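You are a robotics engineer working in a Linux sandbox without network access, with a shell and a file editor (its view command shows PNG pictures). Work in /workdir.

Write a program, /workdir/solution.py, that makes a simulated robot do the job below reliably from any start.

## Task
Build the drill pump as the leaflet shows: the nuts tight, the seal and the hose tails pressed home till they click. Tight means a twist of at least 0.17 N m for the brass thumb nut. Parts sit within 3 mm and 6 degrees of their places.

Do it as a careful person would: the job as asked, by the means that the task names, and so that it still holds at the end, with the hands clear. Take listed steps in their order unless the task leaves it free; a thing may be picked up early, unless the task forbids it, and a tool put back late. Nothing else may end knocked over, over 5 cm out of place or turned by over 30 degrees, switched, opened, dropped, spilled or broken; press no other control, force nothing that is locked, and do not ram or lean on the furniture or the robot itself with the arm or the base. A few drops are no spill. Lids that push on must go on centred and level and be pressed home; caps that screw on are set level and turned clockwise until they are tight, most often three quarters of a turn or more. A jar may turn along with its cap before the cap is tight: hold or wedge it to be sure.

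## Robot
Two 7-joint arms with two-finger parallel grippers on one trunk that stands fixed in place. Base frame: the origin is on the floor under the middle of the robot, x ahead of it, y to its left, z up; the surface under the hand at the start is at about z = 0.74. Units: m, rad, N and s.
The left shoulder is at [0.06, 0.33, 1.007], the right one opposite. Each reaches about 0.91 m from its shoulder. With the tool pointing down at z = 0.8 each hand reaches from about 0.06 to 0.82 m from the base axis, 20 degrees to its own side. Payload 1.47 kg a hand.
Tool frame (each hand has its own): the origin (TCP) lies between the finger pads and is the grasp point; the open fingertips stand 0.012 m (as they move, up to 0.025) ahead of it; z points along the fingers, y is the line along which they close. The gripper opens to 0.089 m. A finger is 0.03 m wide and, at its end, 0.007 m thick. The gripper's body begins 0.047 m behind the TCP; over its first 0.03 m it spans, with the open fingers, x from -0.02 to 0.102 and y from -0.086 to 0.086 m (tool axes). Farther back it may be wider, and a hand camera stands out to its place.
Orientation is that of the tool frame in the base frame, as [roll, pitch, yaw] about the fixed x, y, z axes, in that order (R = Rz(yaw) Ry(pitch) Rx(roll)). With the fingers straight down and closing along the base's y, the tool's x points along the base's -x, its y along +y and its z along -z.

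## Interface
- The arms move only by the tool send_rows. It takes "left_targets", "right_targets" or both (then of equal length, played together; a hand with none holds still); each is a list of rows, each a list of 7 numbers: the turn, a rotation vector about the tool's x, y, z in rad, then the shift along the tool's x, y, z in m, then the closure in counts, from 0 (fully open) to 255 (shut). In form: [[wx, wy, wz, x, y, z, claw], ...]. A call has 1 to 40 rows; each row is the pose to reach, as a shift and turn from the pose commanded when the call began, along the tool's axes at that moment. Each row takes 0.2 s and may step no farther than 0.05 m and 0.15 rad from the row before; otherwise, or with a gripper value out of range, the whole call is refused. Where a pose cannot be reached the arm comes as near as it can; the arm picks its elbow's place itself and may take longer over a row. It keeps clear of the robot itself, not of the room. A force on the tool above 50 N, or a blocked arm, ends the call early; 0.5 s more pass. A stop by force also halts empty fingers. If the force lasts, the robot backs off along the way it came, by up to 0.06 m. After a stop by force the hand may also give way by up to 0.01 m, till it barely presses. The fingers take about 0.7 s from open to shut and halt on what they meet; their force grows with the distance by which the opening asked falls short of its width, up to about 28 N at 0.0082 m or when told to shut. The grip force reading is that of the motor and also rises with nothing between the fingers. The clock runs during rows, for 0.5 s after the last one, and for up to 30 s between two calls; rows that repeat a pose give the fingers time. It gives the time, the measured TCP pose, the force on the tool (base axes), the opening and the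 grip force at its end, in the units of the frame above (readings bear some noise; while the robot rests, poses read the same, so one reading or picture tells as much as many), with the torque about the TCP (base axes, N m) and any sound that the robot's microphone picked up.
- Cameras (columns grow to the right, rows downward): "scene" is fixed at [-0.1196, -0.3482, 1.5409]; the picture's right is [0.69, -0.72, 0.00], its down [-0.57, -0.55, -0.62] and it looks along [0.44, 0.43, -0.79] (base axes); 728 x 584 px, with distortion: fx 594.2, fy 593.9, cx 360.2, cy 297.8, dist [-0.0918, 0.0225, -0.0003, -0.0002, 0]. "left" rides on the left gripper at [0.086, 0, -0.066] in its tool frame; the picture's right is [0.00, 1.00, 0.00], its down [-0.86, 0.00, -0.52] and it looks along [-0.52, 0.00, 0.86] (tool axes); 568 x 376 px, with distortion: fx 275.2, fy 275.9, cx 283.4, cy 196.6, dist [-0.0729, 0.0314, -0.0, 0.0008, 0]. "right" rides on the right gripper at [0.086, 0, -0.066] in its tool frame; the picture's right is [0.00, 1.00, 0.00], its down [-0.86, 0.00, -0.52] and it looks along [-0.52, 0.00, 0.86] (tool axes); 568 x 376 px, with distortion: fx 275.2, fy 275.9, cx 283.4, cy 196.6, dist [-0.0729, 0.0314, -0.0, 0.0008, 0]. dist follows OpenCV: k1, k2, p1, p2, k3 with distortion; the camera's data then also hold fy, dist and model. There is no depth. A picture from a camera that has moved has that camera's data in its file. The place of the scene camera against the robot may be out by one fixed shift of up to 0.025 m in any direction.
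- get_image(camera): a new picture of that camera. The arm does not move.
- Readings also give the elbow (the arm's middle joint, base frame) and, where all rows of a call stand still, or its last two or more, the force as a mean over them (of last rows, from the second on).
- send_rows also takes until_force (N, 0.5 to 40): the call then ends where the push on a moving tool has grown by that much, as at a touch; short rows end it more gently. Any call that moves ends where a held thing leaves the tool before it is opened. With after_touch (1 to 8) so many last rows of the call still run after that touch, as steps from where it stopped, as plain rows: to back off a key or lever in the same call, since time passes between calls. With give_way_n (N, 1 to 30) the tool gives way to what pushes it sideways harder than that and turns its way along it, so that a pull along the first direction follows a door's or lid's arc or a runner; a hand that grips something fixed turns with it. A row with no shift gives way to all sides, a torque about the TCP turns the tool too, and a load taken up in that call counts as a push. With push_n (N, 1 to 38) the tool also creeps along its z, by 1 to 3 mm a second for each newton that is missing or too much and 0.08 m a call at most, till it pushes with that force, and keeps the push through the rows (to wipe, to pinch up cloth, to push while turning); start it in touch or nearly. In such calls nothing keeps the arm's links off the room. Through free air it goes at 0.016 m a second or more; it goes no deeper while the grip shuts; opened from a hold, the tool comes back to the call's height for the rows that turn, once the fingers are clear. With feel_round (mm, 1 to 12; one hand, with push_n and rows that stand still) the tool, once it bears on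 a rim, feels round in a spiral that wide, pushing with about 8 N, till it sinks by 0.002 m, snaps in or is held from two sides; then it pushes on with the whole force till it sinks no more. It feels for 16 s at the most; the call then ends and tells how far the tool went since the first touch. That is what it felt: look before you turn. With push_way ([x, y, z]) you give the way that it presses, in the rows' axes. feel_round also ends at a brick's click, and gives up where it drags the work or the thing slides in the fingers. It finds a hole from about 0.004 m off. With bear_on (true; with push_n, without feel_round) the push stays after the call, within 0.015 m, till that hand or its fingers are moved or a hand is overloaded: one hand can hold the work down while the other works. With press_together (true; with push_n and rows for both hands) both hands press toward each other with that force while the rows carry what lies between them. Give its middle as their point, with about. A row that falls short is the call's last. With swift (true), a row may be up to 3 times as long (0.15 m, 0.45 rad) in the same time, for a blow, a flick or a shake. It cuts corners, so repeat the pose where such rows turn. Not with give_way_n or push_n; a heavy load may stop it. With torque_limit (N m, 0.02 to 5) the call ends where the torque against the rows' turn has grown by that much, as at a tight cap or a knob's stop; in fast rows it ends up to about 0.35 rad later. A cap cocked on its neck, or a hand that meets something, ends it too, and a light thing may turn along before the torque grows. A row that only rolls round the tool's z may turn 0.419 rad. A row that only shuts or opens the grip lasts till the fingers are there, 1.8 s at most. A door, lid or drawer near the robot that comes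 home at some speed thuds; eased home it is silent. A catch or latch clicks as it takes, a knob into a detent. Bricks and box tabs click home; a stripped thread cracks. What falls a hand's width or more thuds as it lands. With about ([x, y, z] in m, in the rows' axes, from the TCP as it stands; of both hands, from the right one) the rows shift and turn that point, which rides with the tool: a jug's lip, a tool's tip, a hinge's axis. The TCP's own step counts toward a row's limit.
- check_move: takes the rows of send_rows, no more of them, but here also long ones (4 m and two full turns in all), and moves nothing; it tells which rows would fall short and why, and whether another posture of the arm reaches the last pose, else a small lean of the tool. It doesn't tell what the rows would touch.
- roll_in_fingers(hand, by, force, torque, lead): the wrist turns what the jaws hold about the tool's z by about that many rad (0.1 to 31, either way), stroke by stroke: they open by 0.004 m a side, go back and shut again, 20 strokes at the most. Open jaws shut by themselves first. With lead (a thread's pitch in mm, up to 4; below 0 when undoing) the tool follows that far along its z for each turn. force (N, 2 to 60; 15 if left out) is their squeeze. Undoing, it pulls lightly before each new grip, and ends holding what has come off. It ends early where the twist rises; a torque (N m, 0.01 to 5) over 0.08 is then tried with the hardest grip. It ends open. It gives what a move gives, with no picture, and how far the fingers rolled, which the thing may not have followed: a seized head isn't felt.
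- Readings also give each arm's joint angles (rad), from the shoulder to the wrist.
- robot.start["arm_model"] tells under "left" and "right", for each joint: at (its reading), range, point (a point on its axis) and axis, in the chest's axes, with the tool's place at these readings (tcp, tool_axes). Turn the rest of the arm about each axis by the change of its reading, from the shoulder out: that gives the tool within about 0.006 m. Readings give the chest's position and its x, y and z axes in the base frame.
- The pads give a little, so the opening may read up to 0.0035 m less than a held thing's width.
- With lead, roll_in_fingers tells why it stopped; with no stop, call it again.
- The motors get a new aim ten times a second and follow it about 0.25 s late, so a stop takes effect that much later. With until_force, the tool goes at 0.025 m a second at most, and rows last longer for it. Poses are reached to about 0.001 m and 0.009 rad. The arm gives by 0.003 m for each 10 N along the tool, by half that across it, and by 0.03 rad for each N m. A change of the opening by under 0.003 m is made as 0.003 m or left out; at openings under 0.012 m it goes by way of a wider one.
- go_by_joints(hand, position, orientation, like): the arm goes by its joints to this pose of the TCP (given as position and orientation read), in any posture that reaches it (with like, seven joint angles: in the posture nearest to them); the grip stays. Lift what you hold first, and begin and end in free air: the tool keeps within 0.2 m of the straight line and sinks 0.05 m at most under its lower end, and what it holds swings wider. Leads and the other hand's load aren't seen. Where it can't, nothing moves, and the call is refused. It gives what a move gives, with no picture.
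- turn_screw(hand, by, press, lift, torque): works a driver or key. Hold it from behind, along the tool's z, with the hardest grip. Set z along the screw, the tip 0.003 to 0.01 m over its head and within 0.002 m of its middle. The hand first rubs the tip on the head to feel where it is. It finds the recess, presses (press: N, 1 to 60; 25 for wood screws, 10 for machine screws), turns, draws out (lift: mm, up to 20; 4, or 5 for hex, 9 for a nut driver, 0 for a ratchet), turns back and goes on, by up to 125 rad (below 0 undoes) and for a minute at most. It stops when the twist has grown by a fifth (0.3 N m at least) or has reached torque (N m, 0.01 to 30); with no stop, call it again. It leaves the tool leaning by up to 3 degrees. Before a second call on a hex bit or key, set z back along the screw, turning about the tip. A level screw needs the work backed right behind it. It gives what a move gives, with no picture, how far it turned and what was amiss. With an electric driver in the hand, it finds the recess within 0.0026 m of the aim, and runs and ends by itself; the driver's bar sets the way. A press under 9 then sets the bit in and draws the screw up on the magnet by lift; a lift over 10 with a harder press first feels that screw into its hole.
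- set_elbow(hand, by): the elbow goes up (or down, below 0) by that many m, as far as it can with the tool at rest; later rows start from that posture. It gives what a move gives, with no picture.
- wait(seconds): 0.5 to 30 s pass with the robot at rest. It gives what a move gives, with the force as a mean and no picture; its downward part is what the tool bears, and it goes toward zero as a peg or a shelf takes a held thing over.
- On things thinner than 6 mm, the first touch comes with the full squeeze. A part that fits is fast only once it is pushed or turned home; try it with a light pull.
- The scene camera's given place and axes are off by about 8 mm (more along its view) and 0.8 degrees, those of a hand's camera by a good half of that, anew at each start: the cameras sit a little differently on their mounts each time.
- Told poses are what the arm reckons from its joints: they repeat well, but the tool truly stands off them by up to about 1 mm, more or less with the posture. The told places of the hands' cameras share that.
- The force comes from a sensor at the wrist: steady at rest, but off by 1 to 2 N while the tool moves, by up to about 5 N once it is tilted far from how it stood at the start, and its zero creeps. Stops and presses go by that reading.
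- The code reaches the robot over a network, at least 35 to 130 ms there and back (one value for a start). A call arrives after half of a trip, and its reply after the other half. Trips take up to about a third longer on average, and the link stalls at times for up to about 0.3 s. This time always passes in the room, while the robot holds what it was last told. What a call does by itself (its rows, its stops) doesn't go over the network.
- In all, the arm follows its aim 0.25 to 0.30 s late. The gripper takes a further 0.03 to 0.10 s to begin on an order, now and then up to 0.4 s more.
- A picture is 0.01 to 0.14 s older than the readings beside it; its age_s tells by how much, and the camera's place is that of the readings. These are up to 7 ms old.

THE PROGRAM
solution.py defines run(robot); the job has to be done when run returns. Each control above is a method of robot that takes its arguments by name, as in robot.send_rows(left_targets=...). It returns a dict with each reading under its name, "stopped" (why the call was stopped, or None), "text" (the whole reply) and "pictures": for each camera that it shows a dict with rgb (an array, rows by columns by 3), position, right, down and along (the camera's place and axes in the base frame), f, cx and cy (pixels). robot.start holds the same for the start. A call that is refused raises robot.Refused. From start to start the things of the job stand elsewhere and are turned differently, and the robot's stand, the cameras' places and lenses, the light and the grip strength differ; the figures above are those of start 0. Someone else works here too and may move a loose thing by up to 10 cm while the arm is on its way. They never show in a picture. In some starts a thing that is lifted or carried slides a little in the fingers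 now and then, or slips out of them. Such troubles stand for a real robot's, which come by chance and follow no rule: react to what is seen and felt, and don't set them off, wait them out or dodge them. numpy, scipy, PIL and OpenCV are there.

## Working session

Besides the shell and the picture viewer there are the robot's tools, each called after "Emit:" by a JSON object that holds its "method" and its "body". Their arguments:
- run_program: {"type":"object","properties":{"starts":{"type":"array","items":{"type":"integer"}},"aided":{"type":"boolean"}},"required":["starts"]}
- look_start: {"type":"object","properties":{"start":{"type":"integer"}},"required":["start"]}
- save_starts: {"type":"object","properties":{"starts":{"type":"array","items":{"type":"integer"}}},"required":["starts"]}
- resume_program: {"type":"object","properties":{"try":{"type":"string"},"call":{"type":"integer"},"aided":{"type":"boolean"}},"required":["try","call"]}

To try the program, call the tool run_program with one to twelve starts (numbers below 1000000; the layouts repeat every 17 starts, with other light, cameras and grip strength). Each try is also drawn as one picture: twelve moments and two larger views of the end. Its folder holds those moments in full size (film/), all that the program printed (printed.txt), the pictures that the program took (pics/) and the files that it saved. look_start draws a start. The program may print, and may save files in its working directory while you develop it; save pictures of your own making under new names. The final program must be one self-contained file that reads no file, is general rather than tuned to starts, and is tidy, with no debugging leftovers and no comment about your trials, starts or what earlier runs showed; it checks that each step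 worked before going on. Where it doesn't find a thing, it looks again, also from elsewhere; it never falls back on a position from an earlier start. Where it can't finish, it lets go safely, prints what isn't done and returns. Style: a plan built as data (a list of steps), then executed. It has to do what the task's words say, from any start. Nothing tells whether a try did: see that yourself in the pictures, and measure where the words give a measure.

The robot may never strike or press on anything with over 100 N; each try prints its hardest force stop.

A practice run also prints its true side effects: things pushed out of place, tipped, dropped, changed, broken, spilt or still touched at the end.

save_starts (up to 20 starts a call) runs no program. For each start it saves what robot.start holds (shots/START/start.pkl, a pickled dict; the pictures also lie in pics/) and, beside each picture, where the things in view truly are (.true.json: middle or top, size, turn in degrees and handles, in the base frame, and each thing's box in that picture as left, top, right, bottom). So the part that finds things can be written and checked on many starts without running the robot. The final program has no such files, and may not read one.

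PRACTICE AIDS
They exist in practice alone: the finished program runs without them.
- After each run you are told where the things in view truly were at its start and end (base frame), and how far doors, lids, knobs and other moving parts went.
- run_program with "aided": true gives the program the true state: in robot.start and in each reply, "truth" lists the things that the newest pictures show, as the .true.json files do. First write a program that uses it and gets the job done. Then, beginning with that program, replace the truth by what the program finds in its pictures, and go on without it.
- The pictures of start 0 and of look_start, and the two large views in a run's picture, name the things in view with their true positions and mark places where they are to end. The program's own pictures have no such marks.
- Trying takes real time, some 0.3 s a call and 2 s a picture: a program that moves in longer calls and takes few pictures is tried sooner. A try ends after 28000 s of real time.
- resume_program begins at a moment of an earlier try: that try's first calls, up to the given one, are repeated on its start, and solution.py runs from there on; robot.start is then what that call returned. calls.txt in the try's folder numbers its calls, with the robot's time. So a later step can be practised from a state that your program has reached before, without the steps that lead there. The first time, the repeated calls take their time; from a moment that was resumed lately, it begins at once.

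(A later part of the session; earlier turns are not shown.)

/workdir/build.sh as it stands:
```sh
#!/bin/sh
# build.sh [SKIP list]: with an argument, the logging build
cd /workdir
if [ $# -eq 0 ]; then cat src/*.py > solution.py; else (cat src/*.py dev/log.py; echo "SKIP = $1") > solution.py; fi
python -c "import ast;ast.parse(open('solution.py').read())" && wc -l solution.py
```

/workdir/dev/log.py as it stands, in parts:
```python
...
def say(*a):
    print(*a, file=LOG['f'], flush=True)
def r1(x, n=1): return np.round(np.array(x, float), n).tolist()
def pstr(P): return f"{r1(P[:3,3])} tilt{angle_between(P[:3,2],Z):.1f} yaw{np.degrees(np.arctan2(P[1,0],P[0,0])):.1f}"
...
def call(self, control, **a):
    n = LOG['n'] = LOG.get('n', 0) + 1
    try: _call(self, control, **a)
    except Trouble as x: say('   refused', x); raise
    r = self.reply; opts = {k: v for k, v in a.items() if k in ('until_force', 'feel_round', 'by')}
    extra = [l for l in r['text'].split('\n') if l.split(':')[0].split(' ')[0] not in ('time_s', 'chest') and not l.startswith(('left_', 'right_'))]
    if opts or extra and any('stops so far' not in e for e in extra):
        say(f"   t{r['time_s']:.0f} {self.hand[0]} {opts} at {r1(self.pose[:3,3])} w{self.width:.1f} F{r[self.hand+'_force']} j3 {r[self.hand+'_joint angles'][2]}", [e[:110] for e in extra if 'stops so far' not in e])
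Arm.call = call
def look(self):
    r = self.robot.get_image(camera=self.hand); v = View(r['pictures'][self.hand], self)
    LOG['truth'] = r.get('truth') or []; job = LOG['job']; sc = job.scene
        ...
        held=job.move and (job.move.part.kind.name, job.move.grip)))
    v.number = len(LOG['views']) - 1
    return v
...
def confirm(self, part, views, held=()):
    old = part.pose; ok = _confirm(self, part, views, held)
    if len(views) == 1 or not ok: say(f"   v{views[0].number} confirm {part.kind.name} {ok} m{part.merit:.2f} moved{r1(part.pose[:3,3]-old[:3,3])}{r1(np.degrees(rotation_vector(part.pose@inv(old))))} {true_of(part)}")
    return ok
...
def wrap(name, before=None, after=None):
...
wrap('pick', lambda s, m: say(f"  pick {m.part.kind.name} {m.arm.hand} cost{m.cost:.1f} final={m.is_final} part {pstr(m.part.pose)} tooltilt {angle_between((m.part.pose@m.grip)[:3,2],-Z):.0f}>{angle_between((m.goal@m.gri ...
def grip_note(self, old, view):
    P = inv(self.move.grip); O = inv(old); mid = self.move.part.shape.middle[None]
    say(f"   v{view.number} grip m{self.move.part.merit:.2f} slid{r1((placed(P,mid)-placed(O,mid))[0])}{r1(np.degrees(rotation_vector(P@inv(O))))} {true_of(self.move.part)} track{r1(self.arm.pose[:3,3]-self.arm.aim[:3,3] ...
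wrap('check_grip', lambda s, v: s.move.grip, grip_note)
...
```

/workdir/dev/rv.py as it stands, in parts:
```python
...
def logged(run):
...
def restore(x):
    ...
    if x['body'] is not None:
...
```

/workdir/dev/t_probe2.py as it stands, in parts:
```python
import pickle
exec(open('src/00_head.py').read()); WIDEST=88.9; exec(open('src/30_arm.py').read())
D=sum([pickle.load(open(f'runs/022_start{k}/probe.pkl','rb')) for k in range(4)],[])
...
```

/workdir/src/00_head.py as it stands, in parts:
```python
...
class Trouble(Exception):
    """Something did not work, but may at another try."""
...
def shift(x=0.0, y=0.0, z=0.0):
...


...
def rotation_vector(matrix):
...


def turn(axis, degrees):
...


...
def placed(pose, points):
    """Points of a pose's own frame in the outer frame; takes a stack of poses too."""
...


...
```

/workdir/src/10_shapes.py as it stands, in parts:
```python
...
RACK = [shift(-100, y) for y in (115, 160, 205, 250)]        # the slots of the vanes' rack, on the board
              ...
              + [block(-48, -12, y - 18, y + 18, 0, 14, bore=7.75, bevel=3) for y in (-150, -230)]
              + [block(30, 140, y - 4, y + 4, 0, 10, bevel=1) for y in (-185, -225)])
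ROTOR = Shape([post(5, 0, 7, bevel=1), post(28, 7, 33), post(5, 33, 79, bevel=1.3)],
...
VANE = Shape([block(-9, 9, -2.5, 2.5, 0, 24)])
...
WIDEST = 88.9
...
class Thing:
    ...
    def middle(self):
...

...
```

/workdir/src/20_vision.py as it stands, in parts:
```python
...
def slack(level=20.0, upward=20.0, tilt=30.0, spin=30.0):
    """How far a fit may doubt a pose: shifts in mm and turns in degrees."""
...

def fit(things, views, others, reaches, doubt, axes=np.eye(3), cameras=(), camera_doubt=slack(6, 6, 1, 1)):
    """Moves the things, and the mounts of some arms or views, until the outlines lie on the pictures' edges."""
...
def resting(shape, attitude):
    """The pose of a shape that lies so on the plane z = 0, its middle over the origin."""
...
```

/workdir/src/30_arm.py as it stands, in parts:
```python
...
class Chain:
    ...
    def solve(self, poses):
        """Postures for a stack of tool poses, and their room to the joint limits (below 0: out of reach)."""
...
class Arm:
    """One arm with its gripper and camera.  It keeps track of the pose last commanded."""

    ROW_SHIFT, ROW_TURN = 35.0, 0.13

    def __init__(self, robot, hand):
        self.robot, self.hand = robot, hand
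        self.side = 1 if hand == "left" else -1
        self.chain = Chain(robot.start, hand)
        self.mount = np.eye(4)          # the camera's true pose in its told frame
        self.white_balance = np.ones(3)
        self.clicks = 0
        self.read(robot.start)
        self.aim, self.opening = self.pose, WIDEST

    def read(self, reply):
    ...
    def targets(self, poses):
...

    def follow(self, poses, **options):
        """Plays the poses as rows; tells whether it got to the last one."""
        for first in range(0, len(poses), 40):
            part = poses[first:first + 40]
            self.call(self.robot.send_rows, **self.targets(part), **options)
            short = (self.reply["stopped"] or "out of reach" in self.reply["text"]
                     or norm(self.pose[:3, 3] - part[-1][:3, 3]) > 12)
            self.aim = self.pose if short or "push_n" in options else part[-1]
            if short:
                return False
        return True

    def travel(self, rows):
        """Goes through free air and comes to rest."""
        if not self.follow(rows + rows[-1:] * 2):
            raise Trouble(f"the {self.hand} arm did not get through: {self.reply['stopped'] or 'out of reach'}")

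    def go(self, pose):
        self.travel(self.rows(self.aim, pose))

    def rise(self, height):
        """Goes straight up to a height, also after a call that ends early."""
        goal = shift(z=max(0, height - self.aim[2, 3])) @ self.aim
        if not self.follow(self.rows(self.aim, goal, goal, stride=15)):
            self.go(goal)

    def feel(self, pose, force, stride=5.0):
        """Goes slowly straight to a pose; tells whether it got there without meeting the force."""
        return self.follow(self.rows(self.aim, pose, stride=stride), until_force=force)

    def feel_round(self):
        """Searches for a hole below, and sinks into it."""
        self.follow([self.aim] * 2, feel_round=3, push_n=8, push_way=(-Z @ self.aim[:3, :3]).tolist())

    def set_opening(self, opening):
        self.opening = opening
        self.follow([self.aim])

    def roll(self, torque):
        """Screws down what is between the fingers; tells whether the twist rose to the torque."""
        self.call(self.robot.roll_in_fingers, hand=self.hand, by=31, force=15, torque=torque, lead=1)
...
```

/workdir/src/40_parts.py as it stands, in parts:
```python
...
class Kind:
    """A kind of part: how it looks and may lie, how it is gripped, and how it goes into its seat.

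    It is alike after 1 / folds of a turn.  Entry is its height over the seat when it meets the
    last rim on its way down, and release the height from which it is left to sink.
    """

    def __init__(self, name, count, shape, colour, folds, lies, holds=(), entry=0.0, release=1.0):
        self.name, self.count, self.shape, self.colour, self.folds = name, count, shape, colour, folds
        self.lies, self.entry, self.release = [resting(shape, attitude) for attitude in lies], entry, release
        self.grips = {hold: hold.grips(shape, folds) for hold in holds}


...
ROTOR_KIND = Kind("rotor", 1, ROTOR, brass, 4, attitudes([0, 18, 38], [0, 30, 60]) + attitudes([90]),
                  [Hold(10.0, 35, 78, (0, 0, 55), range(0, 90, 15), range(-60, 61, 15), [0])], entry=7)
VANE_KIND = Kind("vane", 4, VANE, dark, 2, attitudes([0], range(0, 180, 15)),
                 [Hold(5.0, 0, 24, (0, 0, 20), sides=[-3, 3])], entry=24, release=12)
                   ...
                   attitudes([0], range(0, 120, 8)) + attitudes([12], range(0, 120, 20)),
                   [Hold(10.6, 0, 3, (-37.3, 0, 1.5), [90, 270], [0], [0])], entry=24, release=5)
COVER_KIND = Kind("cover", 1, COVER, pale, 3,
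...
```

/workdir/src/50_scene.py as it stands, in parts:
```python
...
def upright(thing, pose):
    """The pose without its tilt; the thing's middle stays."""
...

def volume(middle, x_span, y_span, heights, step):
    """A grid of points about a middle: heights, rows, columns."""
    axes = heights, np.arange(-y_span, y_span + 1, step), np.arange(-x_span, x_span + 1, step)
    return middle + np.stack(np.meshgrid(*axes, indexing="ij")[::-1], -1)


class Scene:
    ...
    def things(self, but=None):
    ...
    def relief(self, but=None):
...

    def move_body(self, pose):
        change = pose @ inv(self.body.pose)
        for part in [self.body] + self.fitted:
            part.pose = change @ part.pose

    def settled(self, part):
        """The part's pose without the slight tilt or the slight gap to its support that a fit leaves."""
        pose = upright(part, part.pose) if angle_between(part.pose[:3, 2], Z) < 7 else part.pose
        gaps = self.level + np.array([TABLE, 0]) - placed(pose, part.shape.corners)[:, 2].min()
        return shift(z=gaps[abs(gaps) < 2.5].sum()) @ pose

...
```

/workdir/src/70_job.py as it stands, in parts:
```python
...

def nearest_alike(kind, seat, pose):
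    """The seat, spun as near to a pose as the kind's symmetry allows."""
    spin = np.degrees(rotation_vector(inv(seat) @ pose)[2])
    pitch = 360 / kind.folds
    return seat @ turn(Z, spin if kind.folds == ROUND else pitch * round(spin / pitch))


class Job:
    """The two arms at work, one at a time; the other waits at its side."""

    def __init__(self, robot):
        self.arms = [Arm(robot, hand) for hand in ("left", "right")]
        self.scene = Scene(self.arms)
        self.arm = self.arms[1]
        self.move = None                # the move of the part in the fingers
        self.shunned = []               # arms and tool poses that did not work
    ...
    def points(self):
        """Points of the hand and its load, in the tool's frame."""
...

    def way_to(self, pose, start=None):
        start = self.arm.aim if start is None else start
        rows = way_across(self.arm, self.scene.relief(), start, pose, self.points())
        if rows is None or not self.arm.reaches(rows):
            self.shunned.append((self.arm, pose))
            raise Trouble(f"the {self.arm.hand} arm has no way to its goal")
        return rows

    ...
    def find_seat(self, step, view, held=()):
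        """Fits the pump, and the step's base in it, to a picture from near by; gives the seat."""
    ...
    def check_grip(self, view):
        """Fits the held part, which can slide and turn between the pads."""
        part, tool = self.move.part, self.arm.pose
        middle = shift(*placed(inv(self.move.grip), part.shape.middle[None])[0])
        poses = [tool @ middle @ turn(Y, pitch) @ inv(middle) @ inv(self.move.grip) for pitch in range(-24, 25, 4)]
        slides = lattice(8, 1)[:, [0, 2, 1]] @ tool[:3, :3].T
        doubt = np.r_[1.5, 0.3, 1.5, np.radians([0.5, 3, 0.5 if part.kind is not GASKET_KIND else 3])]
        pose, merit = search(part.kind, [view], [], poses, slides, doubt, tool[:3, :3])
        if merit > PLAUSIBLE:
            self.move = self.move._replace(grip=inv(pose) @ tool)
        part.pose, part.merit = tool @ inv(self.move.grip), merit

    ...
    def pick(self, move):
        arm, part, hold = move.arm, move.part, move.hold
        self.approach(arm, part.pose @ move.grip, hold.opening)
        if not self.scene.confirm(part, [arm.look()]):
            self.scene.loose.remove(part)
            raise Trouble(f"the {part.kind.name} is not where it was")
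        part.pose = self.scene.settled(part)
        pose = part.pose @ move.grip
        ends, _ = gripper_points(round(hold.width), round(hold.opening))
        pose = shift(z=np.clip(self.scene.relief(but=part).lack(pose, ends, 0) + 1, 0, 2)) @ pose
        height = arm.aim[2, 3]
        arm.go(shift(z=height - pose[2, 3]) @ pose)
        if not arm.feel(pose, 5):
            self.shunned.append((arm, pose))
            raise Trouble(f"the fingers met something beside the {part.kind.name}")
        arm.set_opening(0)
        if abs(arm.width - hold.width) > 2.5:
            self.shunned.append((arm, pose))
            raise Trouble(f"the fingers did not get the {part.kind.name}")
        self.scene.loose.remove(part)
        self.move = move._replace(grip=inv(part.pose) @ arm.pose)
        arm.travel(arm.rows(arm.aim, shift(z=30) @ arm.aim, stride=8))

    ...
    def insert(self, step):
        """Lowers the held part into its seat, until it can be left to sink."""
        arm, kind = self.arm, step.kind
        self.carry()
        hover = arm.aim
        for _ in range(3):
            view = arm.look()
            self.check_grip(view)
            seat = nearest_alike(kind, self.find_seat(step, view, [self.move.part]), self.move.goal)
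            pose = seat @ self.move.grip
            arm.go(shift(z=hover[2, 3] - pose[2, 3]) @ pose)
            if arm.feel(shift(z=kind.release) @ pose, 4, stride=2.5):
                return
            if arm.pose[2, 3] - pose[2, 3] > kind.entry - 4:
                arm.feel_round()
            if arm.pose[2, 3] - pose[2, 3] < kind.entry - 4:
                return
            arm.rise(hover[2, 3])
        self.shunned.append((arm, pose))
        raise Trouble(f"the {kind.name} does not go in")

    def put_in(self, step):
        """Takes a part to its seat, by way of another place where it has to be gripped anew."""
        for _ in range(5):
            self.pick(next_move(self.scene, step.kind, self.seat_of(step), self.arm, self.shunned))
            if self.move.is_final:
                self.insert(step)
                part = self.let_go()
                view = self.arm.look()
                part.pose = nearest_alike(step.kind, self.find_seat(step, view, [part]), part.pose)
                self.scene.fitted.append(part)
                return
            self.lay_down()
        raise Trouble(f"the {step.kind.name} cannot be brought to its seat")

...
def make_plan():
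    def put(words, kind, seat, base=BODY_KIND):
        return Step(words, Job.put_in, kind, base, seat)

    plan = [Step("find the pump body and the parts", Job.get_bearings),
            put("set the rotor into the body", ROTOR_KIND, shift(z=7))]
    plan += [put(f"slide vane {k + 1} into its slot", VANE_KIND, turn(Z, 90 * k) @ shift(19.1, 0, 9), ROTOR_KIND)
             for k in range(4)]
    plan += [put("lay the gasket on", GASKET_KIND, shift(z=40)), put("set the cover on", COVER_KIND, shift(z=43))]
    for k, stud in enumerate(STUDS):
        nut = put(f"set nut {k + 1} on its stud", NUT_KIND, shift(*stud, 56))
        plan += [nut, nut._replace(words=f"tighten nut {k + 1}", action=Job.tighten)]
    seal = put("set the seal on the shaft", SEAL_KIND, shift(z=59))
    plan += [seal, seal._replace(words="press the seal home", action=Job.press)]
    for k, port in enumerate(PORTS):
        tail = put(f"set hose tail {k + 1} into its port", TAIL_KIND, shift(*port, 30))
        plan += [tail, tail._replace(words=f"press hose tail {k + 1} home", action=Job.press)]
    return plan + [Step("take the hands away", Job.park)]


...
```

View /workdir/v/a.png

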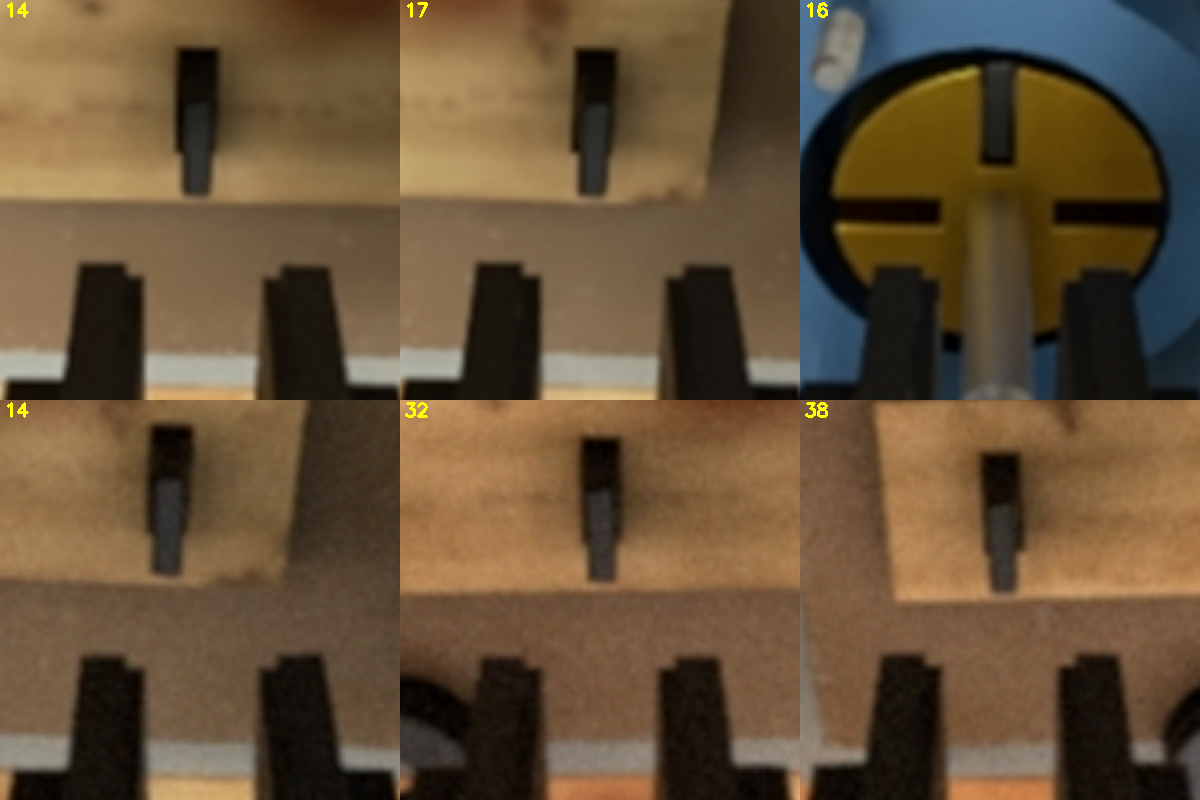

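```bash
cd /workdir && python - <<'E'
import re
def sub(f,a,b,n=1):
    s=open(f).read(); assert s.count(a)==n,(f,a,s.count(a)); open(f,'w').write(s.replace(a,b))
f='src/30_arm.py'
sub(f,"  It keeps track of the pose last commanded.","  Its rows start from the pose last read.")
sub(f,"self.aim, self.opening = self.pose, WIDEST","self.opening = WIDEST")
s=open(f).read()
a=s.index('    def follow'); 
s=s[:a]+'''    def follow(self, poses, **options):
        """Plays the poses as rows; tells whether it got to the last one."""
        for first in range(0, len(poses), 40):
            part = poses[first:first + 40]
            self.call(self.robot.send_rows, **self.targets(part), **options)
            if self.reply["stopped"] or norm(self.pose[:3, 3] - part[-1][:3, 3]) > 12:
                return False
        return True

    def travel(self, rows):
        """Goes through free air and comes to rest."""
        if not self.follow(rows + rows[-1:] * 2):
            raise Trouble(f"the {self.hand} arm did not get through: {self.reply['stopped'] or 'out of reach'}")

    def go(self, pose):
        """Goes a short way, to within half a millimetre."""
        for _ in range(3):
            error = inv(pose) @ self.pose
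            if norm(error[:3, 3]) > 0.4 or norm(rotation_vector(error)) > 0.006:
                self.travel(self.rows(self.pose, pose))

    def go_over(self, pose):
        self.go(shift(z=self.pose[2, 3] - pose[2, 3]) @ pose)

    def rise(self, height):
        """Goes straight up to a height, also after a call that ends early."""
        goal = shift(z=height - self.pose[2, 3]) @ self.pose
        for _ in range(2):
            if self.pose[2, 3] < height - 5:
                self.follow(self.rows(self.pose, goal, goal, stride=15))

    def feel(self, pose, force, stride=5.0):
        """Goes slowly straight to a pose; tells whether it got there without meeting the force."""
        return self.follow(self.rows(self.pose, pose, stride=stride), until_force=force)

    def feel_round(self):
        """Searches for a hole below, and sinks into it."""
        self.follow([self.pose] * 2, feel_round=3, push_n=8, push_way=(-Z @ self.pose[:3, :3]).tolist())

    def set_opening(self, opening):
        if opening != self.opening:
            self.opening = opening
            self.follow([self.pose])

    def roll(self, torque):
        """Screws down what is between the fingers; tells whether the twist rose to the torque."""
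        self.call(self.robot.roll_in_fingers, hand=self.hand, by=31, force=15, torque=torque, lead=1)
        self.opening = self.width
        return "rose to the torque" in self.reply["text"]

    def swing_to(self, pose):
        """Goes by its joints, from high up to a pose high up."""
        angles, _ = self.chain.solve(pose[None])
        self.call(self.robot.go_by_joints, hand=self.hand, position=(pose[:3, 3] / 1000).tolist(),
                  orientation=Rotation.from_matrix(pose[:3, :3]).as_euler("xyz").tolist(), like=angles[0].tolist())
        if self.reply["stopped"] or norm(self.pose[:3, 3] - pose[:3, 3]) > 12:
            raise Trouble(f"the {self.hand} arm did not get through: {self.reply['stopped']}")


'''
s=s.replace('self.aim','self.pose')
open(f,'w').write(s)

f='src/70_job.py'
s=open(f).read().replace('arm.aim','arm.pose')
s=s.replace('''        height = arm.pose[2, 3]
        arm.go(shift(z=height - pose[2, 3]) @ pose)
        if not arm.feel(pose, 5):
''','''        arm.go_over(pose)
        if arm.feel(shift(z=3) @ pose, 5):
            arm.feel(shift(z=-part.kind.dip) @ pose, 3, stride=1.5)
        if arm.pose[2, 3] - pose[2, 3] > 1.5:
''')
s=s.replace("self.arm.go(shift(z=self.arm.pose[2, 3] - pose[2, 3]) @ pose)","self.arm.go_over(pose)")
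s=s.replace("arm.go(shift(z=arm.pose[2, 3] - pose[2, 3]) @ pose)","arm.go_over(pose)")
s=s.replace("arm.go(shift(z=hover[2, 3] - pose[2, 3]) @ pose)","arm.go_over(pose)")
s=s.replace('''        if not self.scene.confirm(part, [arm.look()]):
''','''        view = arm.look()
        self.scene.fit_board(view)
        if not self.scene.confirm(part, [view]):
''')
s=s.replace('''                part.pose = nearest_alike(step.kind, self.find_seat(step, view, [part]), part.pose)
''','''                part.pose = self.find_seat(step, view, [part])
''')
s=s.replace('''    def way_to(self, pose, start=None):
        start = self.arm.pose if start is None else start
        rows = way_across(self.arm, self.scene.relief(), start, pose, self.points())
''','''    def way_to(self, pose):
        rows = way_across(self.arm, self.scene.relief(), self.arm.pose, pose, self.points())
''')
s=s.replace('''    plan += [put(f"slide vane {k + 1} into its slot", VANE_KIND, turn(Z, 90 * k) @ shift(19.1, 0, 9), ROTOR_KIND)
             for k in range(4)]
''','''    plan += [put(f"slide vane {k + 1} into its slot", VANE_KIND, turn(Z, 90 * k) @ shift(radius, 0, 9), ROTOR_KIND)
             for k, radius in enumerate((19.1, 19.8, 19.8, 19.8))]
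''')
open(f,'w').write(s)

f='src/40_parts.py'
sub(f,'''    last rim on its way down, and release the height from which it is left to sink.
''','''    last rim on its way down, and release the height from which it is left to sink.  For a thin
    part the fingertips dip until they touch what it lies on.
''')
sub(f,"entry=0.0, release=1.0):","entry=0.0, release=1.0, dip=0.0):")
sub(f,'''        self.lies, self.entry, self.release = [resting(shape, attitude) for attitude in lies], entry, release
''','''        self.lies = [resting(shape, attitude) for attitude in lies]
        self.entry, self.release, self.dip = entry, release, dip
''')
sub(f,"entry=24, release=5)","entry=24, release=5, dip=2.5)")

f='src/50_scene.py'
sub(f,'''        pose = upright(part, part.pose) if''','''        for slot in self.board.pose @ RACK:
            if part.kind is VANE_KIND and norm(slot[:3, 3] - part.pose[:3, 3]) < 5:
                return nearest_alike(VANE_KIND, slot, part.pose)
        pose = upright(part, part.pose) if''')
sub(f,'''    def move_body(self''','''    def fit_board(self, view):
        fit([self.board], [view], self.things(), (4, 3, 2, 1.5), slack(1, 0.01, 0.01, 0.1))

    def move_body(self''')
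s=open('src/70_job.py').read(); a=s.index('def nearest_alike'); b=s.index('class Job'); fn=s[a:b]; open('src/70_job.py','w').write(s[:a]+s[b:])
sub(f,'def volume(',fn+'def volume(')
sub('src/10_shapes.py','''bevel=1) for y in (-185, -225)])''','''bevel=1) for y in (-185, -225)])''')

f='dev/log.py'
sub(f," track{r1(self.arm.pose[:3,3]-self.arm.aim[:3,3])}","")
s=open(f).read()
a=s.index("    r = self.reply; opts"); b=s.index("Arm.call = call")
s=s[:a]+'''    r = self.reply; opts = ' '.join(f'{k[:5]}{v}' for k, v in a.items() if k in ('until_force', 'feel_round', 'by'))
    extra = [l for l in r['text'].split('\\n') if l.split(':')[0].split(' ')[0] not in ('time_s', 'chest') and not l.startswith(('left_', 'right_', 'left joints', 'right joints', 'stops so far', 'strokes'))]
    extra = ['FORCE' if 'changed by as much' in e else e[:110] for e in extra]
    if extra or 'by' in a or VERBOSE:
        say(f"   t{r['time_s']:.0f} {self.hand[0]} {opts} at {r1(self.pose[:3,3])} w{self.width:.1f} F{r[self.hand+'_force']} j3 {r[self.hand+'_joint angles'][2]}", *extra)
VERBOSE = False
_way = way_across
def way_across(arm, relief, start, goal, points):
    rows = _way(arm, relief, start, goal, points)
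    if rows is None: say('   NOWAY', pstr(start), pstr(goal)); pickle.dump((arm.hand, relief, start, goal, points), open('noway.pkl', 'wb')) if 0 else 0
    return rows
def reaches(self, poses, _r=Arm.reaches):
    ok = _r(self, poses)
    if not ok:
        some = [poses[k] for k in np.unique(np.linspace(0, len(poses) - 1, 40).round().astype(int))]
        say('   NOREACH', len(some), pstr(poses[0]), pstr(poses[-1]), self.reply[self.hand + '_joint angles'], self.robot.check_move(**self.targets(some))['text'][:400])
    return ok
Arm.reaches = reaches
'''+s[b:]
s=s.replace('''    if len(views) == 1 or not ok: say''','''    if len(views) == 1 and (part is not self.body or norm(part.pose[:3,3]-old[:3,3]) > 0.8) or not ok: say''')
s=s.replace("def grip_note","wrap('let_go', lambda s: say(f\"   let go at {pstr(s.arm.pose@inv(s.move.grip))} w{s.arm.width:.1f}\"))\ndef grip_note")
open(f,'w').write(s)
E
./build.sh "['tighten']"; python - <<'E'
exec(open('/workdir/dev/rv.py').read())
for run in ('024_start4','024_start13'):
  for n,x in enumerate(logged(run)):
    if x['tag']=='pick' and 'vane' in x['step']:
        v,sc,_=restore(x); b=sc.board.pose.copy(); sc.fit_board(v)
        T=[np.array(t['centre'])*1000 for t in x['truth'] if 'vane' in t['name']]
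        P=[placed(sc.board.pose@s,VANE.middle[None])[0] for s in RACK]
        p=min(P,key=lambda p:norm(p[:2]-x['pose'][:2,3])); t=min(T,key=lambda t:norm(t-p))
        print(run,n,x['hand'],np.round(p-t,1),np.round((sc.board.pose-b)[:3,3],1))
E
```

```text
1549 solution.py
024_start4 14 right [-0.4  0.   0.7] [0.9 0.6 0. ]
024_start4 17 right [-0.1  0.2  0.7] [1.1 0.8 0. ]
024_start4 29 left [ -0.8 -88.9   0.7] [0.1 1.5 0. ]
024_start4 40 right [ 0.1 -0.9  0.7] [ 1.7 -0.3  0. ]
024_start4 55 left [  -1.3 -134.3    0.7] [-0.3  1.1 -0. ]
024_start13 14 right [ 0.5  0.1 -0. ] [0.1 1.  0. ]
024_start13 29 left [  0.  -46.3  -0. ] [-0.3 -0.4  0. ]
024_start13 32 left [ 0.4 -0.8 -0. ] [ 0.1  0.1 -0. ]
024_start13 35 left [ 0.6 -0.3 -0. ] [ 0.4  0.6 -0. ]
024_start13 38 left [ 0.9 -0.4 -0. ] [ 0.7  0.5 -0. ]
```

Emit:
{"method": "run_program", "body": {"starts": [4,13,5,14], "aided": true}}

```text
start 4: the program ran to its end; ended at 1223 s after 666 calls; force stops 0; side effects: none; picture: runs/025_start4/film.png
truly, at the start (base frame, m): pump rotor middle [0.532, 0.072, 0.791], turned -107.0 degrees; pump vane middle [0.29, 0.32, 0.764], turned 0.0 degrees; pump vane middle [0.29, 0.275, 0.764], turned 0.0 degrees; pump vane middle [0.29, 0.23, 0.764], turned 0.0 degrees; pump vane middle [0.29, 0.185, 0.764], turned 0.0 degrees; pump gasket middle [0.477, -0.135, 0.763], turned -90.0 degrees; pump cover middle [0.512, 0.269, 0.763], turned -105.0 degrees; brass thumb nut middle [0.554, -0.032, 0.761], turned 151.0 degrees; brass thumb nut middle [0.295, 0.089, 0.761], turned 75.0 degrees; brass thumb nut middle [0.209, -0.157, 0.751], turned 89.0 degrees; shaft seal middle [0.356, 0.354, 0.758], turned -142.0 degrees; hose tail middle [0.321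, -0.039, 0.764], turned 87.0 degrees; hose tail middle [0.385, -0.108, 0.764], turned 36.0 degrees; blue work t-shirt middle [0.449, 0.506, 0.79], its own corners (two of the hem, then the upper outer ends) [[0.406, 0.408, 0.746], [0.425, 0.44, 0.745], [0.489, 0.41, 0.774], [0.474, 0.41, 0.748]], the middle of its top edge [0.47, 0.565, 0.822], 12% lying open; grey laundry tub middle [0.455, 0.51, 0.782], turned -90.0 degrees; pump body middle [0.426, 0.07, 0.784], turned -90.0 degrees
truly, at the end (base frame, m): pump rotor middle [0.426, 0.072, 0.798], turned -77.0 degrees; pump gasket middle [0.434, 0.072, 0.794], turned -87.0 degrees; pump cover middle [0.423, 0.065, 0.806], turned 153.0 degrees; brass thumb nut middle [0.459, 0.122, 0.769], turned -176.0 degrees; brass thumb nut middle [0.401, 0.111, 0.817], turned 108.0 degrees; brass thumb nut middle [0.405, 0.031, 0.817], turned 37.0 degrees; shaft seal middle [0.426, 0.072, 0.816], turned -173.0 degrees; hose tail middle [0.327, -0.045, 0.765], turned -2.0 degrees; hose tail middle [0.353, 0.115, 0.765], turned 113.0 degrees
set the rotor into the body: the right arm has no way to its goal
slide vane 2 into its slot: the right arm did not get through: stopped in row 6 (right hand): the held thing left the tool; the commanded pose is now the measured one
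slide vane 3 into its slot: the right arm has no way to its goal
slide vane 3 into its slot: the left arm has no way to its goal
set nut 2 on its stud: the right arm did not get through: stopped in row 6 (right hand): the held thing left the tool; the commanded pose is now the measured one
set nut 3 on its stud: the left arm has no way to its goal
press hose tail 1 home: the hose tail does not click
press hose tail 1 home: the hose tail does not click
press hose tail 1 home: the left arm has no way to its goal
press hose tail 1 home: the right arm has no way to its goal
press hose tail 1 home: the hose tail does not click
press hose tail 1 home: the hose tail does not click
Not done: press hose tail 1 home; set hose tail 2 into its port; press hose tail 2 home; take the hands away.
real 967

start 13: the program ran to its end; ended at 1180 s after 639 calls; force stops 0; side effects: none; picture: runs/025_start13/film.png
truly, at the start (base frame, m): pump rotor middle [0.544, 0.237, 0.791], turned 136.0 degrees; pump vane middle [0.39, 0.32, 0.764], turned 0.0 degrees; pump vane middle [0.39, 0.275, 0.764], turned 0.0 degrees; pump vane middle [0.39, 0.23, 0.764], turned 0.0 degrees; pump vane middle [0.39, 0.185, 0.764], turned 0.0 degrees; pump gasket middle [0.577, -0.135, 0.763], turned -90.0 degrees; pump cover middle [0.658, 0.179, 0.763], turned 171.0 degrees; brass thumb nut middle [0.365, 0.121, 0.761], turned 143.0 degrees; brass thumb nut middle [0.396, -0.063, 0.761], turned 5.0 degrees; brass thumb nut middle [0.416, 0.035, 0.761], turned -60.0 degrees; shaft seal middle [0.328, 0.272, 0.758], turned 93.0 degrees; hose tail middle [0.358, 0.073, 0.764], turned 43.0 degrees; hose tail middle [0.491, -0.13, 0.764], turned 53.0 degrees; pump body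 middle [0.526, 0.07, 0.784], turned -90.0 degrees; pump parts board middle [0.49, 0.07, 0.753], turned -90.0 degrees; earplug box middle [0.475, -0.315, 0.791], turned -98.0 degrees
truly, at the end (base frame, m): pump rotor middle [0.525, 0.07, 0.798], turned -78.0 degrees; pump gasket middle [0.521, 0.064, 0.794], turned 150.0 degrees; pump cover middle [0.532, 0.07, 0.806], turned -90.0 degrees; brass thumb nut middle [0.521, -0.009, 0.802], turned 107.0 degrees; brass thumb nut middle [0.571, 0.069, 0.817], turned 17.0 degrees; brass thumb nut middle [0.502, 0.109, 0.817], turned -44.0 degrees; shaft seal middle [0.525, 0.07, 0.816], turned 151.0 degrees; hose tail middle [0.525, 0.145, 0.806], turned 106.0 degrees; hose tail middle [0.361, -0.047, 0.777], turned -29.0 degrees
set the rotor into the body: the rotor is not where it was
set hose tail 1 into its port: the hose tail does not go in
set hose tail 2 into its port: the left arm has no way to its goal
set hose tail 2 into its port: the hose tail does not go in
set hose tail 2 into its port: the left arm has no way to its goal
set hose tail 2 into its port: the left arm did not get through: stopped in row 6 (left hand): the held thing left the tool; the commanded pose is now the measured one
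set hose tail 2 into its port: the left arm has no way to its goal
set hose tail 2 into its port: the right arm has no way to its goal
Not done: set hose tail 2 into its port; press hose tail 2 home; take the hands away.
real 1063

start 5: the program ran to its end; ended at 809 s after 439 calls; force stops 0; side effects: none; picture: runs/025_start5/film.png
truly, at the start (base frame, m): pump rotor middle [0.37, 0.167, 0.791], turned -170.0 degrees; pump vane middle [0.29, 0.22, 0.764], turned 0.0 degrees; pump vane middle [0.29, 0.175, 0.764], turned 0.0 degrees; pump vane middle [0.29, 0.13, 0.764], turned 0.0 degrees; pump vane middle [0.29, 0.085, 0.764], turned 0.0 degrees; pump gasket middle [0.477, -0.235, 0.763], turned -90.0 degrees; pump cover middle [0.541, 0.2, 0.763], turned -123.0 degrees; brass thumb nut middle [0.549, -0.076, 0.761], turned -44.0 degrees; brass thumb nut middle [0.272, 0.015, 0.761], turned -105.0 degrees; brass thumb nut middle [0.278, -0.029, 0.761], turned -62.0 degrees; shaft seal middle [0.531, 0.022, 0.758], turned 141.0 degrees; hose tail middle [0.546, -0.136, 0.764], turned 117.0 degrees; hose tail middle [0.28, -0.14, 0.764], turned 47.0 degrees; pump body middle [0.426, -0.03, 0.784], turned -90.0 degrees; pump parts board middle [0.39, -0.03, 0.753], turned -90.0 degrees; blue work t-shirt middle [0.449, 0.407, 0.79], its own corners (two of the hem, then the upper outer ends) [[0.406, 0.308, 0.746], [0.424, 0.34, 0.745], [0.489, 0.31, 0.774], [0.474, 0.31, 0.748]], the middle of its top edge [0.47, 0.466, 0.822], 12% lying open
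truly, at the end (base frame, m): pump rotor middle [0.429, -0.024, 0.798], turned -87.0 degrees; pump gasket middle [0.424, -0.018, 0.794], turned 31.0 degrees; pump cover middle [0.436, -0.025, 0.806], turned -90.0 degrees; brass thumb nut middle [0.535, -0.002, 0.763], turned -117.0 degrees; brass thumb nut middle [0.405, 0.015, 0.817], turned -119.0 degrees; brass thumb nut middle [0.406, -0.064, 0.817], turned -88.0 degrees; shaft seal middle [0.429, -0.025, 0.816], turned -86.0 degrees; hose tail middle [0.43, -0.1, 0.806], turned -107.0 degrees; hose tail middle [0.428, 0.052, 0.806], turned 59.0 degrees
slide vane 2 into its slot: the right arm has no way to its goal
lay the gasket on: the right arm has no way to its goal
set nut 1 on its stud: the left arm has no way to its goal
set the seal on the shaft: the seal is not where it was
The pump is built.
real 706

start 14: the program ran to its end; ended at 1008 s after 534 calls; force stops 0; side effects: none; picture: runs/025_start14/film.png
truly, at the start (base frame, m): pump rotor middle [0.425, 0.22, 0.796], turned -90.0 degrees; pump vane middle [0.34, 0.32, 0.764], turned 0.0 degrees; pump vane middle [0.34, 0.275, 0.764], turned 0.0 degrees; pump vane middle [0.34, 0.23, 0.764], turned 0.0 degrees; pump vane middle [0.34, 0.185, 0.764], turned 0.0 degrees; pump gasket middle [0.527, -0.135, 0.763], turned -90.0 degrees; pump cover middle [0.572, 0.32, 0.763], turned -169.0 degrees; brass thumb nut middle [0.279, -0.029, 0.761], turned 3.0 degrees; brass thumb nut middle [0.289, 0.067, 0.761], turned -161.0 degrees; brass thumb nut middle [0.352, 0.04, 0.761], turned 118.0 degrees; shaft seal middle [0.28, 0.232, 0.758], turned -165.0 degrees; hose tail middle [0.313, -0.174, 0.764], turned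 146.0 degrees; hose tail middle [0.579, 0.073, 0.764], turned 113.0 degrees; pump body middle [0.476, 0.07, 0.784], turned -90.0 degrees; pump parts board middle [0.44, 0.07, 0.753], turned -90.0 degrees; blue work t-shirt middle [0.499, 0.506, 0.79], its own corners (two of the hem, then the upper outer ends) [[0.456, 0.408, 0.746], [0.475, 0.44, 0.745], [0.539, 0.41, 0.774], [0.524, 0.41, 0.748]], the middle of its top edge [0.52, 0.565, 0.822], 12% lying open
truly, at the end (base frame, m): pump rotor middle [0.475, 0.07, 0.798], turned -78.0 degrees; pump gasket middle [0.483, 0.07, 0.794], turned -91.0 degrees; pump cover middle [0.472, 0.077, 0.807], turned 29.0 degrees; brass thumb nut middle [0.521, 0.07, 0.817], turned -12.0 degrees; brass thumb nut middle [0.558, 0.001, 0.763], turned -124.0 degrees; brass thumb nut middle [0.479, 0.111, 0.814], turned 64.0 degrees; shaft seal middle [0.476, 0.071, 0.817], turned 167.0 degrees; hose tail middle [0.476, 0.146, 0.806], turned 144.0 degrees; hose tail middle [0.474, -0.006, 0.806], turned -160.0 degrees
set the rotor into the body: the right arm has no way to its goal
slide vane 4 into its slot: the right arm has no way to its goal
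lay the gasket on: the fingers did not get the gasket
set the cover on: the left arm did not get through: stopped in row 6 (left hand): the held thing left the tool; the commanded pose is now the measured one
set hose tail 1 into its port: the right arm has no way to its goal
The pump is built.
real 876
```

```bash
cd /workdir && grep -h "NOWAY\|NOREACH" -A1 runs/025_*/log.txt | grep -v "^--\|TROUBLE" | cut -c1-480 | head -14; grep -c NOWAY runs/025_*/log.txt; grep -c NOREACH runs/025_*/log.txt
```

```text
   NOREACH 34 [499.6, -118.6, 854.1] tilt178.2 yaw76.2 [345.7, -64.6, 811.2] tilt179.9 yaw-134.9 [0.953, 0.714, -0.199, 1.459, 0.124, 1.0, 2.061] left hand would fall short: row 27, 28, 29, 30, 31, 32, 33, 34 (row 27: joint 7 at its end (1 is at the shoulder); short by 0.001 m and 1.484 rad; another posture of the arm reaches the last pose)
   NOREACH 33 [393.2, 32.3, 844.1] tilt123.4 yaw90.0 [510.2, -22.7, 859.4] tilt135.1 yaw-134.6 [0.728, 0.841, 0.372, 1.477, -0.674, 1.833, 2.854] left hand would fall short: row 27, 28, 29, 30, 31, 32, 33 (row 27: joint 7 at its end (1 is at the shoulder); short by 0.001 m and 1.606 rad; another posture of the arm reaches the last pose)
   NOREACH 30 [393.2, 32.3, 811.3] tilt123.4 yaw90.0 [384.9, 47.3, 825.4] tilt135.1 yaw-104.8 [0.728, 0.841, 0.372, 1.477, -0.674, 1.833, 2.854] left hand would fall short: row 27, 28, 29, 30 (row 27: joint 2, 7 at its end (1 is at the shoulder); short by 0.001 m and 1.553 rad; another posture of the arm reaches the last pose)
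   NOREACH 29 [432.2, 3.3, 844.0] tilt122.1 yaw78.4 [519.9, -29.1, 860.2] tilt135.0 yaw-104.8 [0.81, 0.911, 0.321, 1.363, -0.81, 1.819, 2.686] left hand would fall short: row 27, 28, 29 (row 27: joint 7 at its end (1 is at the shoulder); short by 0.003 m and 1.745 rad; another posture of the arm reaches the last pose)
   NOREACH 30 [432.2, 3.3, 844.0] tilt122.1 yaw78.4 [385.2, 46.2, 825.8] tilt135.0 yaw-104.0 [0.81, 0.911, 0.321, 1.363, -0.81, 1.819, 2.686] left hand would fall short: row 27, 28, 29, 30 (row 27: joint 2, 7 at its end (1 is at the shoulder); short by 0.002 m and 1.361 rad; another posture of the arm reaches the last pose)
   NOREACH 31 [379.8, -9.0, 844.8] tilt124.6 yaw141.8 [536.0, -27.1, 859.5] tilt134.7 yaw-59.9 [0.457, 0.543, -0.054, 1.955, 0.862, 1.363, -2.583] right hand would fall short: row 28, 29, 30, 31 (row 28: joint 2, 7 at its end (1 is at the shoulder); short by 0.002 m and 1.222 rad; another posture of the arm reaches the last pose)
   NOREACH 35 [392.5, 18.1, 947.5] tilt175.3 yaw164.9 [423.4, 220.5, 881.9] tilt180.0 yaw-59.6 [0.684, 0.091, 0.096, 1.983, 0.068, 1.114, -2.129] right hand would fall short: row 27, 28, 29, 30, 31, 32, 33, 34, 35 (row 27: joint 7 at its end (1 is at the shoulder); short by 0.002 m and 1.414 rad; another posture of the arm reaches the last pose)
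   NOREACH 40 [336.1, 319.7, 857.3] tilt180.0 yaw179.9 [478.6, 48.0, 894.5] tilt179.9 yaw-80.8 [0.937, 1.117, 0.553, 0.82, -0.51, 1.307, -1.792] right hand would fall short: row 27, 28, 29, 30, 31, 32, 33, 34, 35, 36, 37, 38, 39, 40 (row 27: joint 7 at its end (1 is at the shoulder); short by 0.002 m and 1.658 rad; another posture of the arm reaches the last pose)
   NOREACH 30 [336.1, 319.7, 857.3] tilt180.0 yaw179.9 [330.7, -95.6, 815.3] tilt180.0 yaw-0.4 [0.937, 1.117, 0.553, 0.82, -0.51, 1.307, -1.792] right hand would fall short: row 27, 28, 29, 30 (row 27: joint 2, 7 at its end (1 is at the shoulder); short by 0.005 m and 1.484 rad; another posture of the arm reaches the last pose)
   NOREACH 29 [298.2, -157.4, 851.5] tilt138.1 yaw-34.2 [456.4, 157.8, 860.3] tilt134.9 yaw150.1 [0.579, -0.215, 0.487, 2.834, -0.935, 0.819, 2.419] right hand would fall short: row 27, 28, 29 (row 27: joint 2, 7 at its end (1 is at the shoulder); short by 0.003 m and 1.03 rad; another posture of the arm reaches the last pose)
   NOREACH 35 [338.5, 25.1, 947.5] tilt175.1 yaw164.8 [531.6, 72.6, 877.2] tilt180.0 yaw-61.7 [0.78, -0.014, 0.089, 2.108, 0.091, 1.084, -2.049] right hand would fall short: row 27, 28, 29, 30, 31, 32, 33, 34, 35 (row 27: joint 7 at its end (1 is at the shoulder); short by 0.002 m and 1.518 rad; another posture of the arm reaches the last pose)
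   NOREACH 29 [293.1, 273.8, 854.0] tilt179.8 yaw-179.3 [400.7, 70.1, 892.5] tilt179.8 yaw0.2 [0.806, 0.853, 0.585, 1.346, -0.487, 1.091, -1.695] right hand would fall short: row 27, 28, 29 (row 27: joint 7 at its end (1 is at the shoulder); short by 0.002 m and 1.553 rad; another posture of the arm reaches the last pose)
   NOREACH 29 [265.4, 24.3, 854.4] tilt180.0 yaw179.3 [400.9, 71.0, 892.9] tilt180.0 yaw-0.4 [0.777, -0.073, 0.206, 2.599, 0.026, 0.616, -2.196] left hand would fall short: row 27, 28, 29 (row 27: joint 7 at its end (1 is at the shoulder); short by 0.002 m and 1.623 rad; another posture of the arm reaches the last pose)
   NOREACH 35 [193.3, -155.4, 823.7] tilt150.2 yaw178.7 [389.7, 17.0, 857.5] tilt119.9 yaw45.5 [0.939, 0.429, 0.571, 2.112, -1.033, 0.906, -0.934] left hand would fall short: row 29, 30, 31, 32, 33, 34, 35 (row 29: joint 7 at its end (1 is at the shoulder); short by 0.002 m and 1.047 rad; another posture of the arm reaches the last pose)
runs/025_start13/log.txt:0
runs/025_start14/log.txt:0
runs/025_start4/log.txt:0
runs/025_start5/log.txt:0
runs/025_start13/log.txt:6
runs/025_start14/log.txt:4
runs/025_start4/log.txt:7
runs/025_start5/log.txt:3
```

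```bash
cd /workdir && grep -v "TROUBLE in put_in\|NOREACH\|stock.*missing \[\]" runs/025_start5/log.txt | sed -n '/lay the gasket/,$p' | cut -c1-175
```

```text
== lay the gasket on (t289, real 242, v36)
  pick gasket right cost5.6 final=True part [470.5, -235.0, 763.1] tilt0.0 yaw0.2 tooltilt 0>0
   TROUBLE in pick the right arm has no way to its goal
  pick gasket left cost5.6 final=True part [470.8, -234.9, 763.1] tilt0.0 yaw0.2 tooltilt 0>0
   v46 confirm gasket True m0.76 moved[-1.5, -0.8, 0.0][-0.0, -0.0, -0.1] err[-0.7, -0.7, 1.6]
   v47 grip m0.68 slid[-0.3, -0.2, 0.0][-0.3, -0.2, 0.8] err[-0.3, -0.9, 1.0]
   let go at [429.6, -25.1, 797.5] tilt0.2 yaw121.4 w9.9
== set the cover on (t366, real 294, v49)
  pick cover left cost2.9 final=True part [534.9, 203.7, 752.8] tilt0.0 yaw-153.3 tooltilt 0>0
   v49 confirm cover True m0.66 moved[-0.1, -0.0, 0.2][-0.0, 0.0, 0.1] err[-12.4, 0.5, 1.0]
   v50 grip m0.37 slid[-0.1, 0.1, -0.6][-0.1, 0.0, -0.0] err[-10.6, -6.8, 1.2]
   let go at [430.2, -24.9, 797.1] tilt0.1 yaw-118.6 w27.9
== set nut 1 on its stud (t393, real 316, v52)
  pick thumb nut left cost2.4 final=True part [549.2, -76.4, 752.3] tilt0.0 yaw-0.0 tooltilt 0>0
   TROUBLE in pick the left arm has no way to its goal
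  pick thumb nut right cost2.5 final=True part [549.2, -76.7, 752.4] tilt0.0 yaw-0.0 tooltilt 0>0
   v62 confirm thumb nut True m0.65 moved[-0.3, 0.3, 0.4][0.0, -0.0, -0.0] err[-0.1, -0.4, 0.7]
   v63 grip m0.39 slid[-5.5, 0.1, 5.0][0.0, 2.7, 0.0] err[-4.3, -4.2, -4.0]
   t471 r until4 at [481.8, -19.8, 848.3] w23.1 F[0.5, 0.2, 0.2] j3 -0.101 FORCE
   let go at [477.0, -24.1, 812.1] tilt0.0 yaw-13.5 w23.1
== set nut 2 on its stud (t474, real 380, v65)
  pick thumb nut right cost2.6 final=True part [271.6, 14.3, 753.1] tilt0.0 yaw-29.6 tooltilt 15>15
   v65 confirm thumb nut True m0.72 moved[-0.1, 0.5, -0.2][-0.0, -0.0, 0.0] err[-0.5, -0.2, 0.8]
   v66 grip m0.52 slid[-0.0, 0.0, -0.6][0.0, -0.9, -0.0] err[-0.6, 0.1, 1.5]
   t499 r until4 at [409.4, 17.1, 840.7] w24.1 F[0.7, 0.8, 0.0] j3 -0.042 FORCE
   let go at [406.5, 14.5, 809.7] tilt0.3 yaw-43.6 w24.1
== set nut 3 on its stud (t502, real 405, v68)
  pick thumb nut right cost2.6 final=True part [277.6, -29.7, 753.0] tilt0.0 yaw-0.0 tooltilt 15>15
   v68 confirm thumb nut True m0.69 moved[0.1, 0.6, -0.2][-0.0, 0.0, -0.0] err[-0.4, -0.1, 0.8]
   v69 grip m0.46 slid[-1.0, -0.2, 0.4][0.0, -0.3, -0.0] err[-1.1, -0.5, 0.8]
   t526 r until4 at [413.5, -61.8, 847.5] w24.1 F[0.8, 1.0, -0.2] j3 -0.059 FORCE
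   t544 r feel_3 at [410.4, -61.1, 838.5] w23.5 F[0.6, -2.4, 7.7] j3 -0.04 the right tool went since the first touch: [-0.0028, 0.0013, -0.0026]
   let go at [405.4, -63.9, 806.4] tilt0.4 yaw-30.3 w23.5
   v70 confirm pump body True m0.82 moved[-2.2, 1.4, -0.1][0.0, 0.0, -0.6] err[0.4, -0.0, 1.2]
== set the seal on the shaft (t547, real 466, v71)
  pick seal right cost4.0 final=True part [530.9, 21.6, 752.1] tilt0.0 yaw-0.0 tooltilt 0>0
   v71 confirm seal False m0.05 moved[0.0, 0.0, 0.0][0.0, 0.0, 0.0] err[-38.1, -39.4, 5.6]
   TROUBLE in pick the seal is not where it was
  pick seal left cost4.9 final=True part [565.8, 60.4, 747.5] tilt23.2 yaw28.9 tooltilt 9>15
   v82 confirm seal True m0.61 moved[0.0, -0.6, -0.0][0.4, -0.0, -0.2] err[-0.6, -1.2, 0.4]
   v83 grip m0.49 slid[-3.9, 0.1, 3.8][0.1, 3.5, -0.0] err[-4.9, 0.7, -2.3]
   t621 l until4 at [439.1, -26.3, 857.9] w33.3 F[0.0, 0.2, 0.7] j3 -0.469 FORCE
   t626 l feel_3 at [434.8, -25.1, 839.4] w33.3 F[-0.4, 0.2, 1.4] j3 -0.452 the left tool went since the first touch: [-0.0044, 0.0013, -0.0184] stopped in row 2 (left hand): 
   let go at [423.7, -22.6, 808.9] tilt0.5 yaw175.6 w33.3
== press the seal home (t629, real 553, v85)
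   t640 l until24 at [428.9, -24.7, 849.1] w16.7 F[-0.7, 0.9, 2.3] j3 -0.417 FORCE
   t645 l until34 at [428.4, -24.6, 847.9] w16.7 F[-0.6, 0.8, 1.7] j3 -0.41 heard: snap FORCE
== set hose tail 1 into its port (t647, real 572, v86)
  pick hose tail left cost6.9 final=True part [265.1, -165.8, 764.8] tilt88.8 yaw35.6 tooltilt 29>60
   v86 confirm hose tail True m0.60 moved[-0.4, 0.6, -0.3][0.3, -0.2, -0.2] err[-0.4, 0.1, 0.2]
   v87 grip m0.47 slid[-0.5, -0.0, 0.6][0.0, 1.3, -0.0] err[-0.4, 0.2, 0.7]
   v87 confirm pump body True m0.81 moved[0.5, 0.7, 0.3][0.0, -0.0, -0.1] err[0.4, -0.3, 1.2]
   let go at [427.4, 52.7, 783.9] tilt0.4 yaw-149.1 w13.6
== press hose tail 1 home (t684, real 602, v89)
   t701 l until24 at [428.0, 51.4, 854.7] w0.0 F[0.0, 0.0, 0.8] j3 -0.363 heard: snap FORCE
== set hose tail 2 into its port (t702, real 616, v90)
  pick hose tail left cost10.2 final=False part [564.2, -156.0, 765.3] tilt90.2 yaw-107.3 tooltilt 15>15
   v90 confirm hose tail True m0.59 moved[-0.6, 0.3, -0.7][0.9, 0.5, 0.6] err[-0.8, -0.5, 1.0]
   v91 grip m0.19 slid[0.0, 0.0, 0.0][-0.0, -0.0, -0.0] err[-0.1, 0.3, 1.3]
   let go at [234.2, -149.9, 765.6] tilt90.2 yaw153.3 w13.6
  pick hose tail left cost6.9 final=True part [234.2, -149.9, 765.6] tilt90.2 yaw153.3 tooltilt 45>45
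   v92 confirm hose tail True m0.62 moved[0.2, -0.8, -1.3][-0.0, -1.8, 0.9] err[0.4, -0.4, 1.0]
   v93 grip m0.71 slid[-0.8, -0.1, 0.7][0.0, 0.1, -0.0] err[-0.2, 0.1, 0.8]
   v93 confirm pump body True m0.72 moved[-1.1, -0.1, -0.1][-0.1, -0.0, 0.0] err[-1.8, -1.0, 0.7]
   t761 l until4 at [409.1, -111.1, 842.7] w13.6 F[1.7, 1.1, -0.6] j3 -0.185 FORCE
   t779 l feel_3 at [407.3, -111.2, 832.8] w13.3 F[1.0, -1.7, 9.0] j3 -0.155 the left tool went since the first touch: [-0.0015, 0.0009, -0.0017]
   let go at [428.1, -101.3, 780.6] tilt0.9 yaw28.2 w13.3
   v94 confirm pump body True m0.68 moved[-0.0, -1.0, -0.1][0.0, 0.0, -0.1] err[-1.8, -1.1, 0.6]
== press hose tail 2 home (t783, real 689, v95)
   v95 confirm pump body True m0.65 moved[0.9, 0.3, 0.0][0.1, 0.0, 0.1] err[-0.9, -0.8, 0.6]
   t800 l until24 at [431.7, -102.9, 855.1] w0.0 F[-0.1, 0.2, 0.2] j3 -0.171 heard: snap FORCE
== take the hands away (t802, real 702, v96)
```

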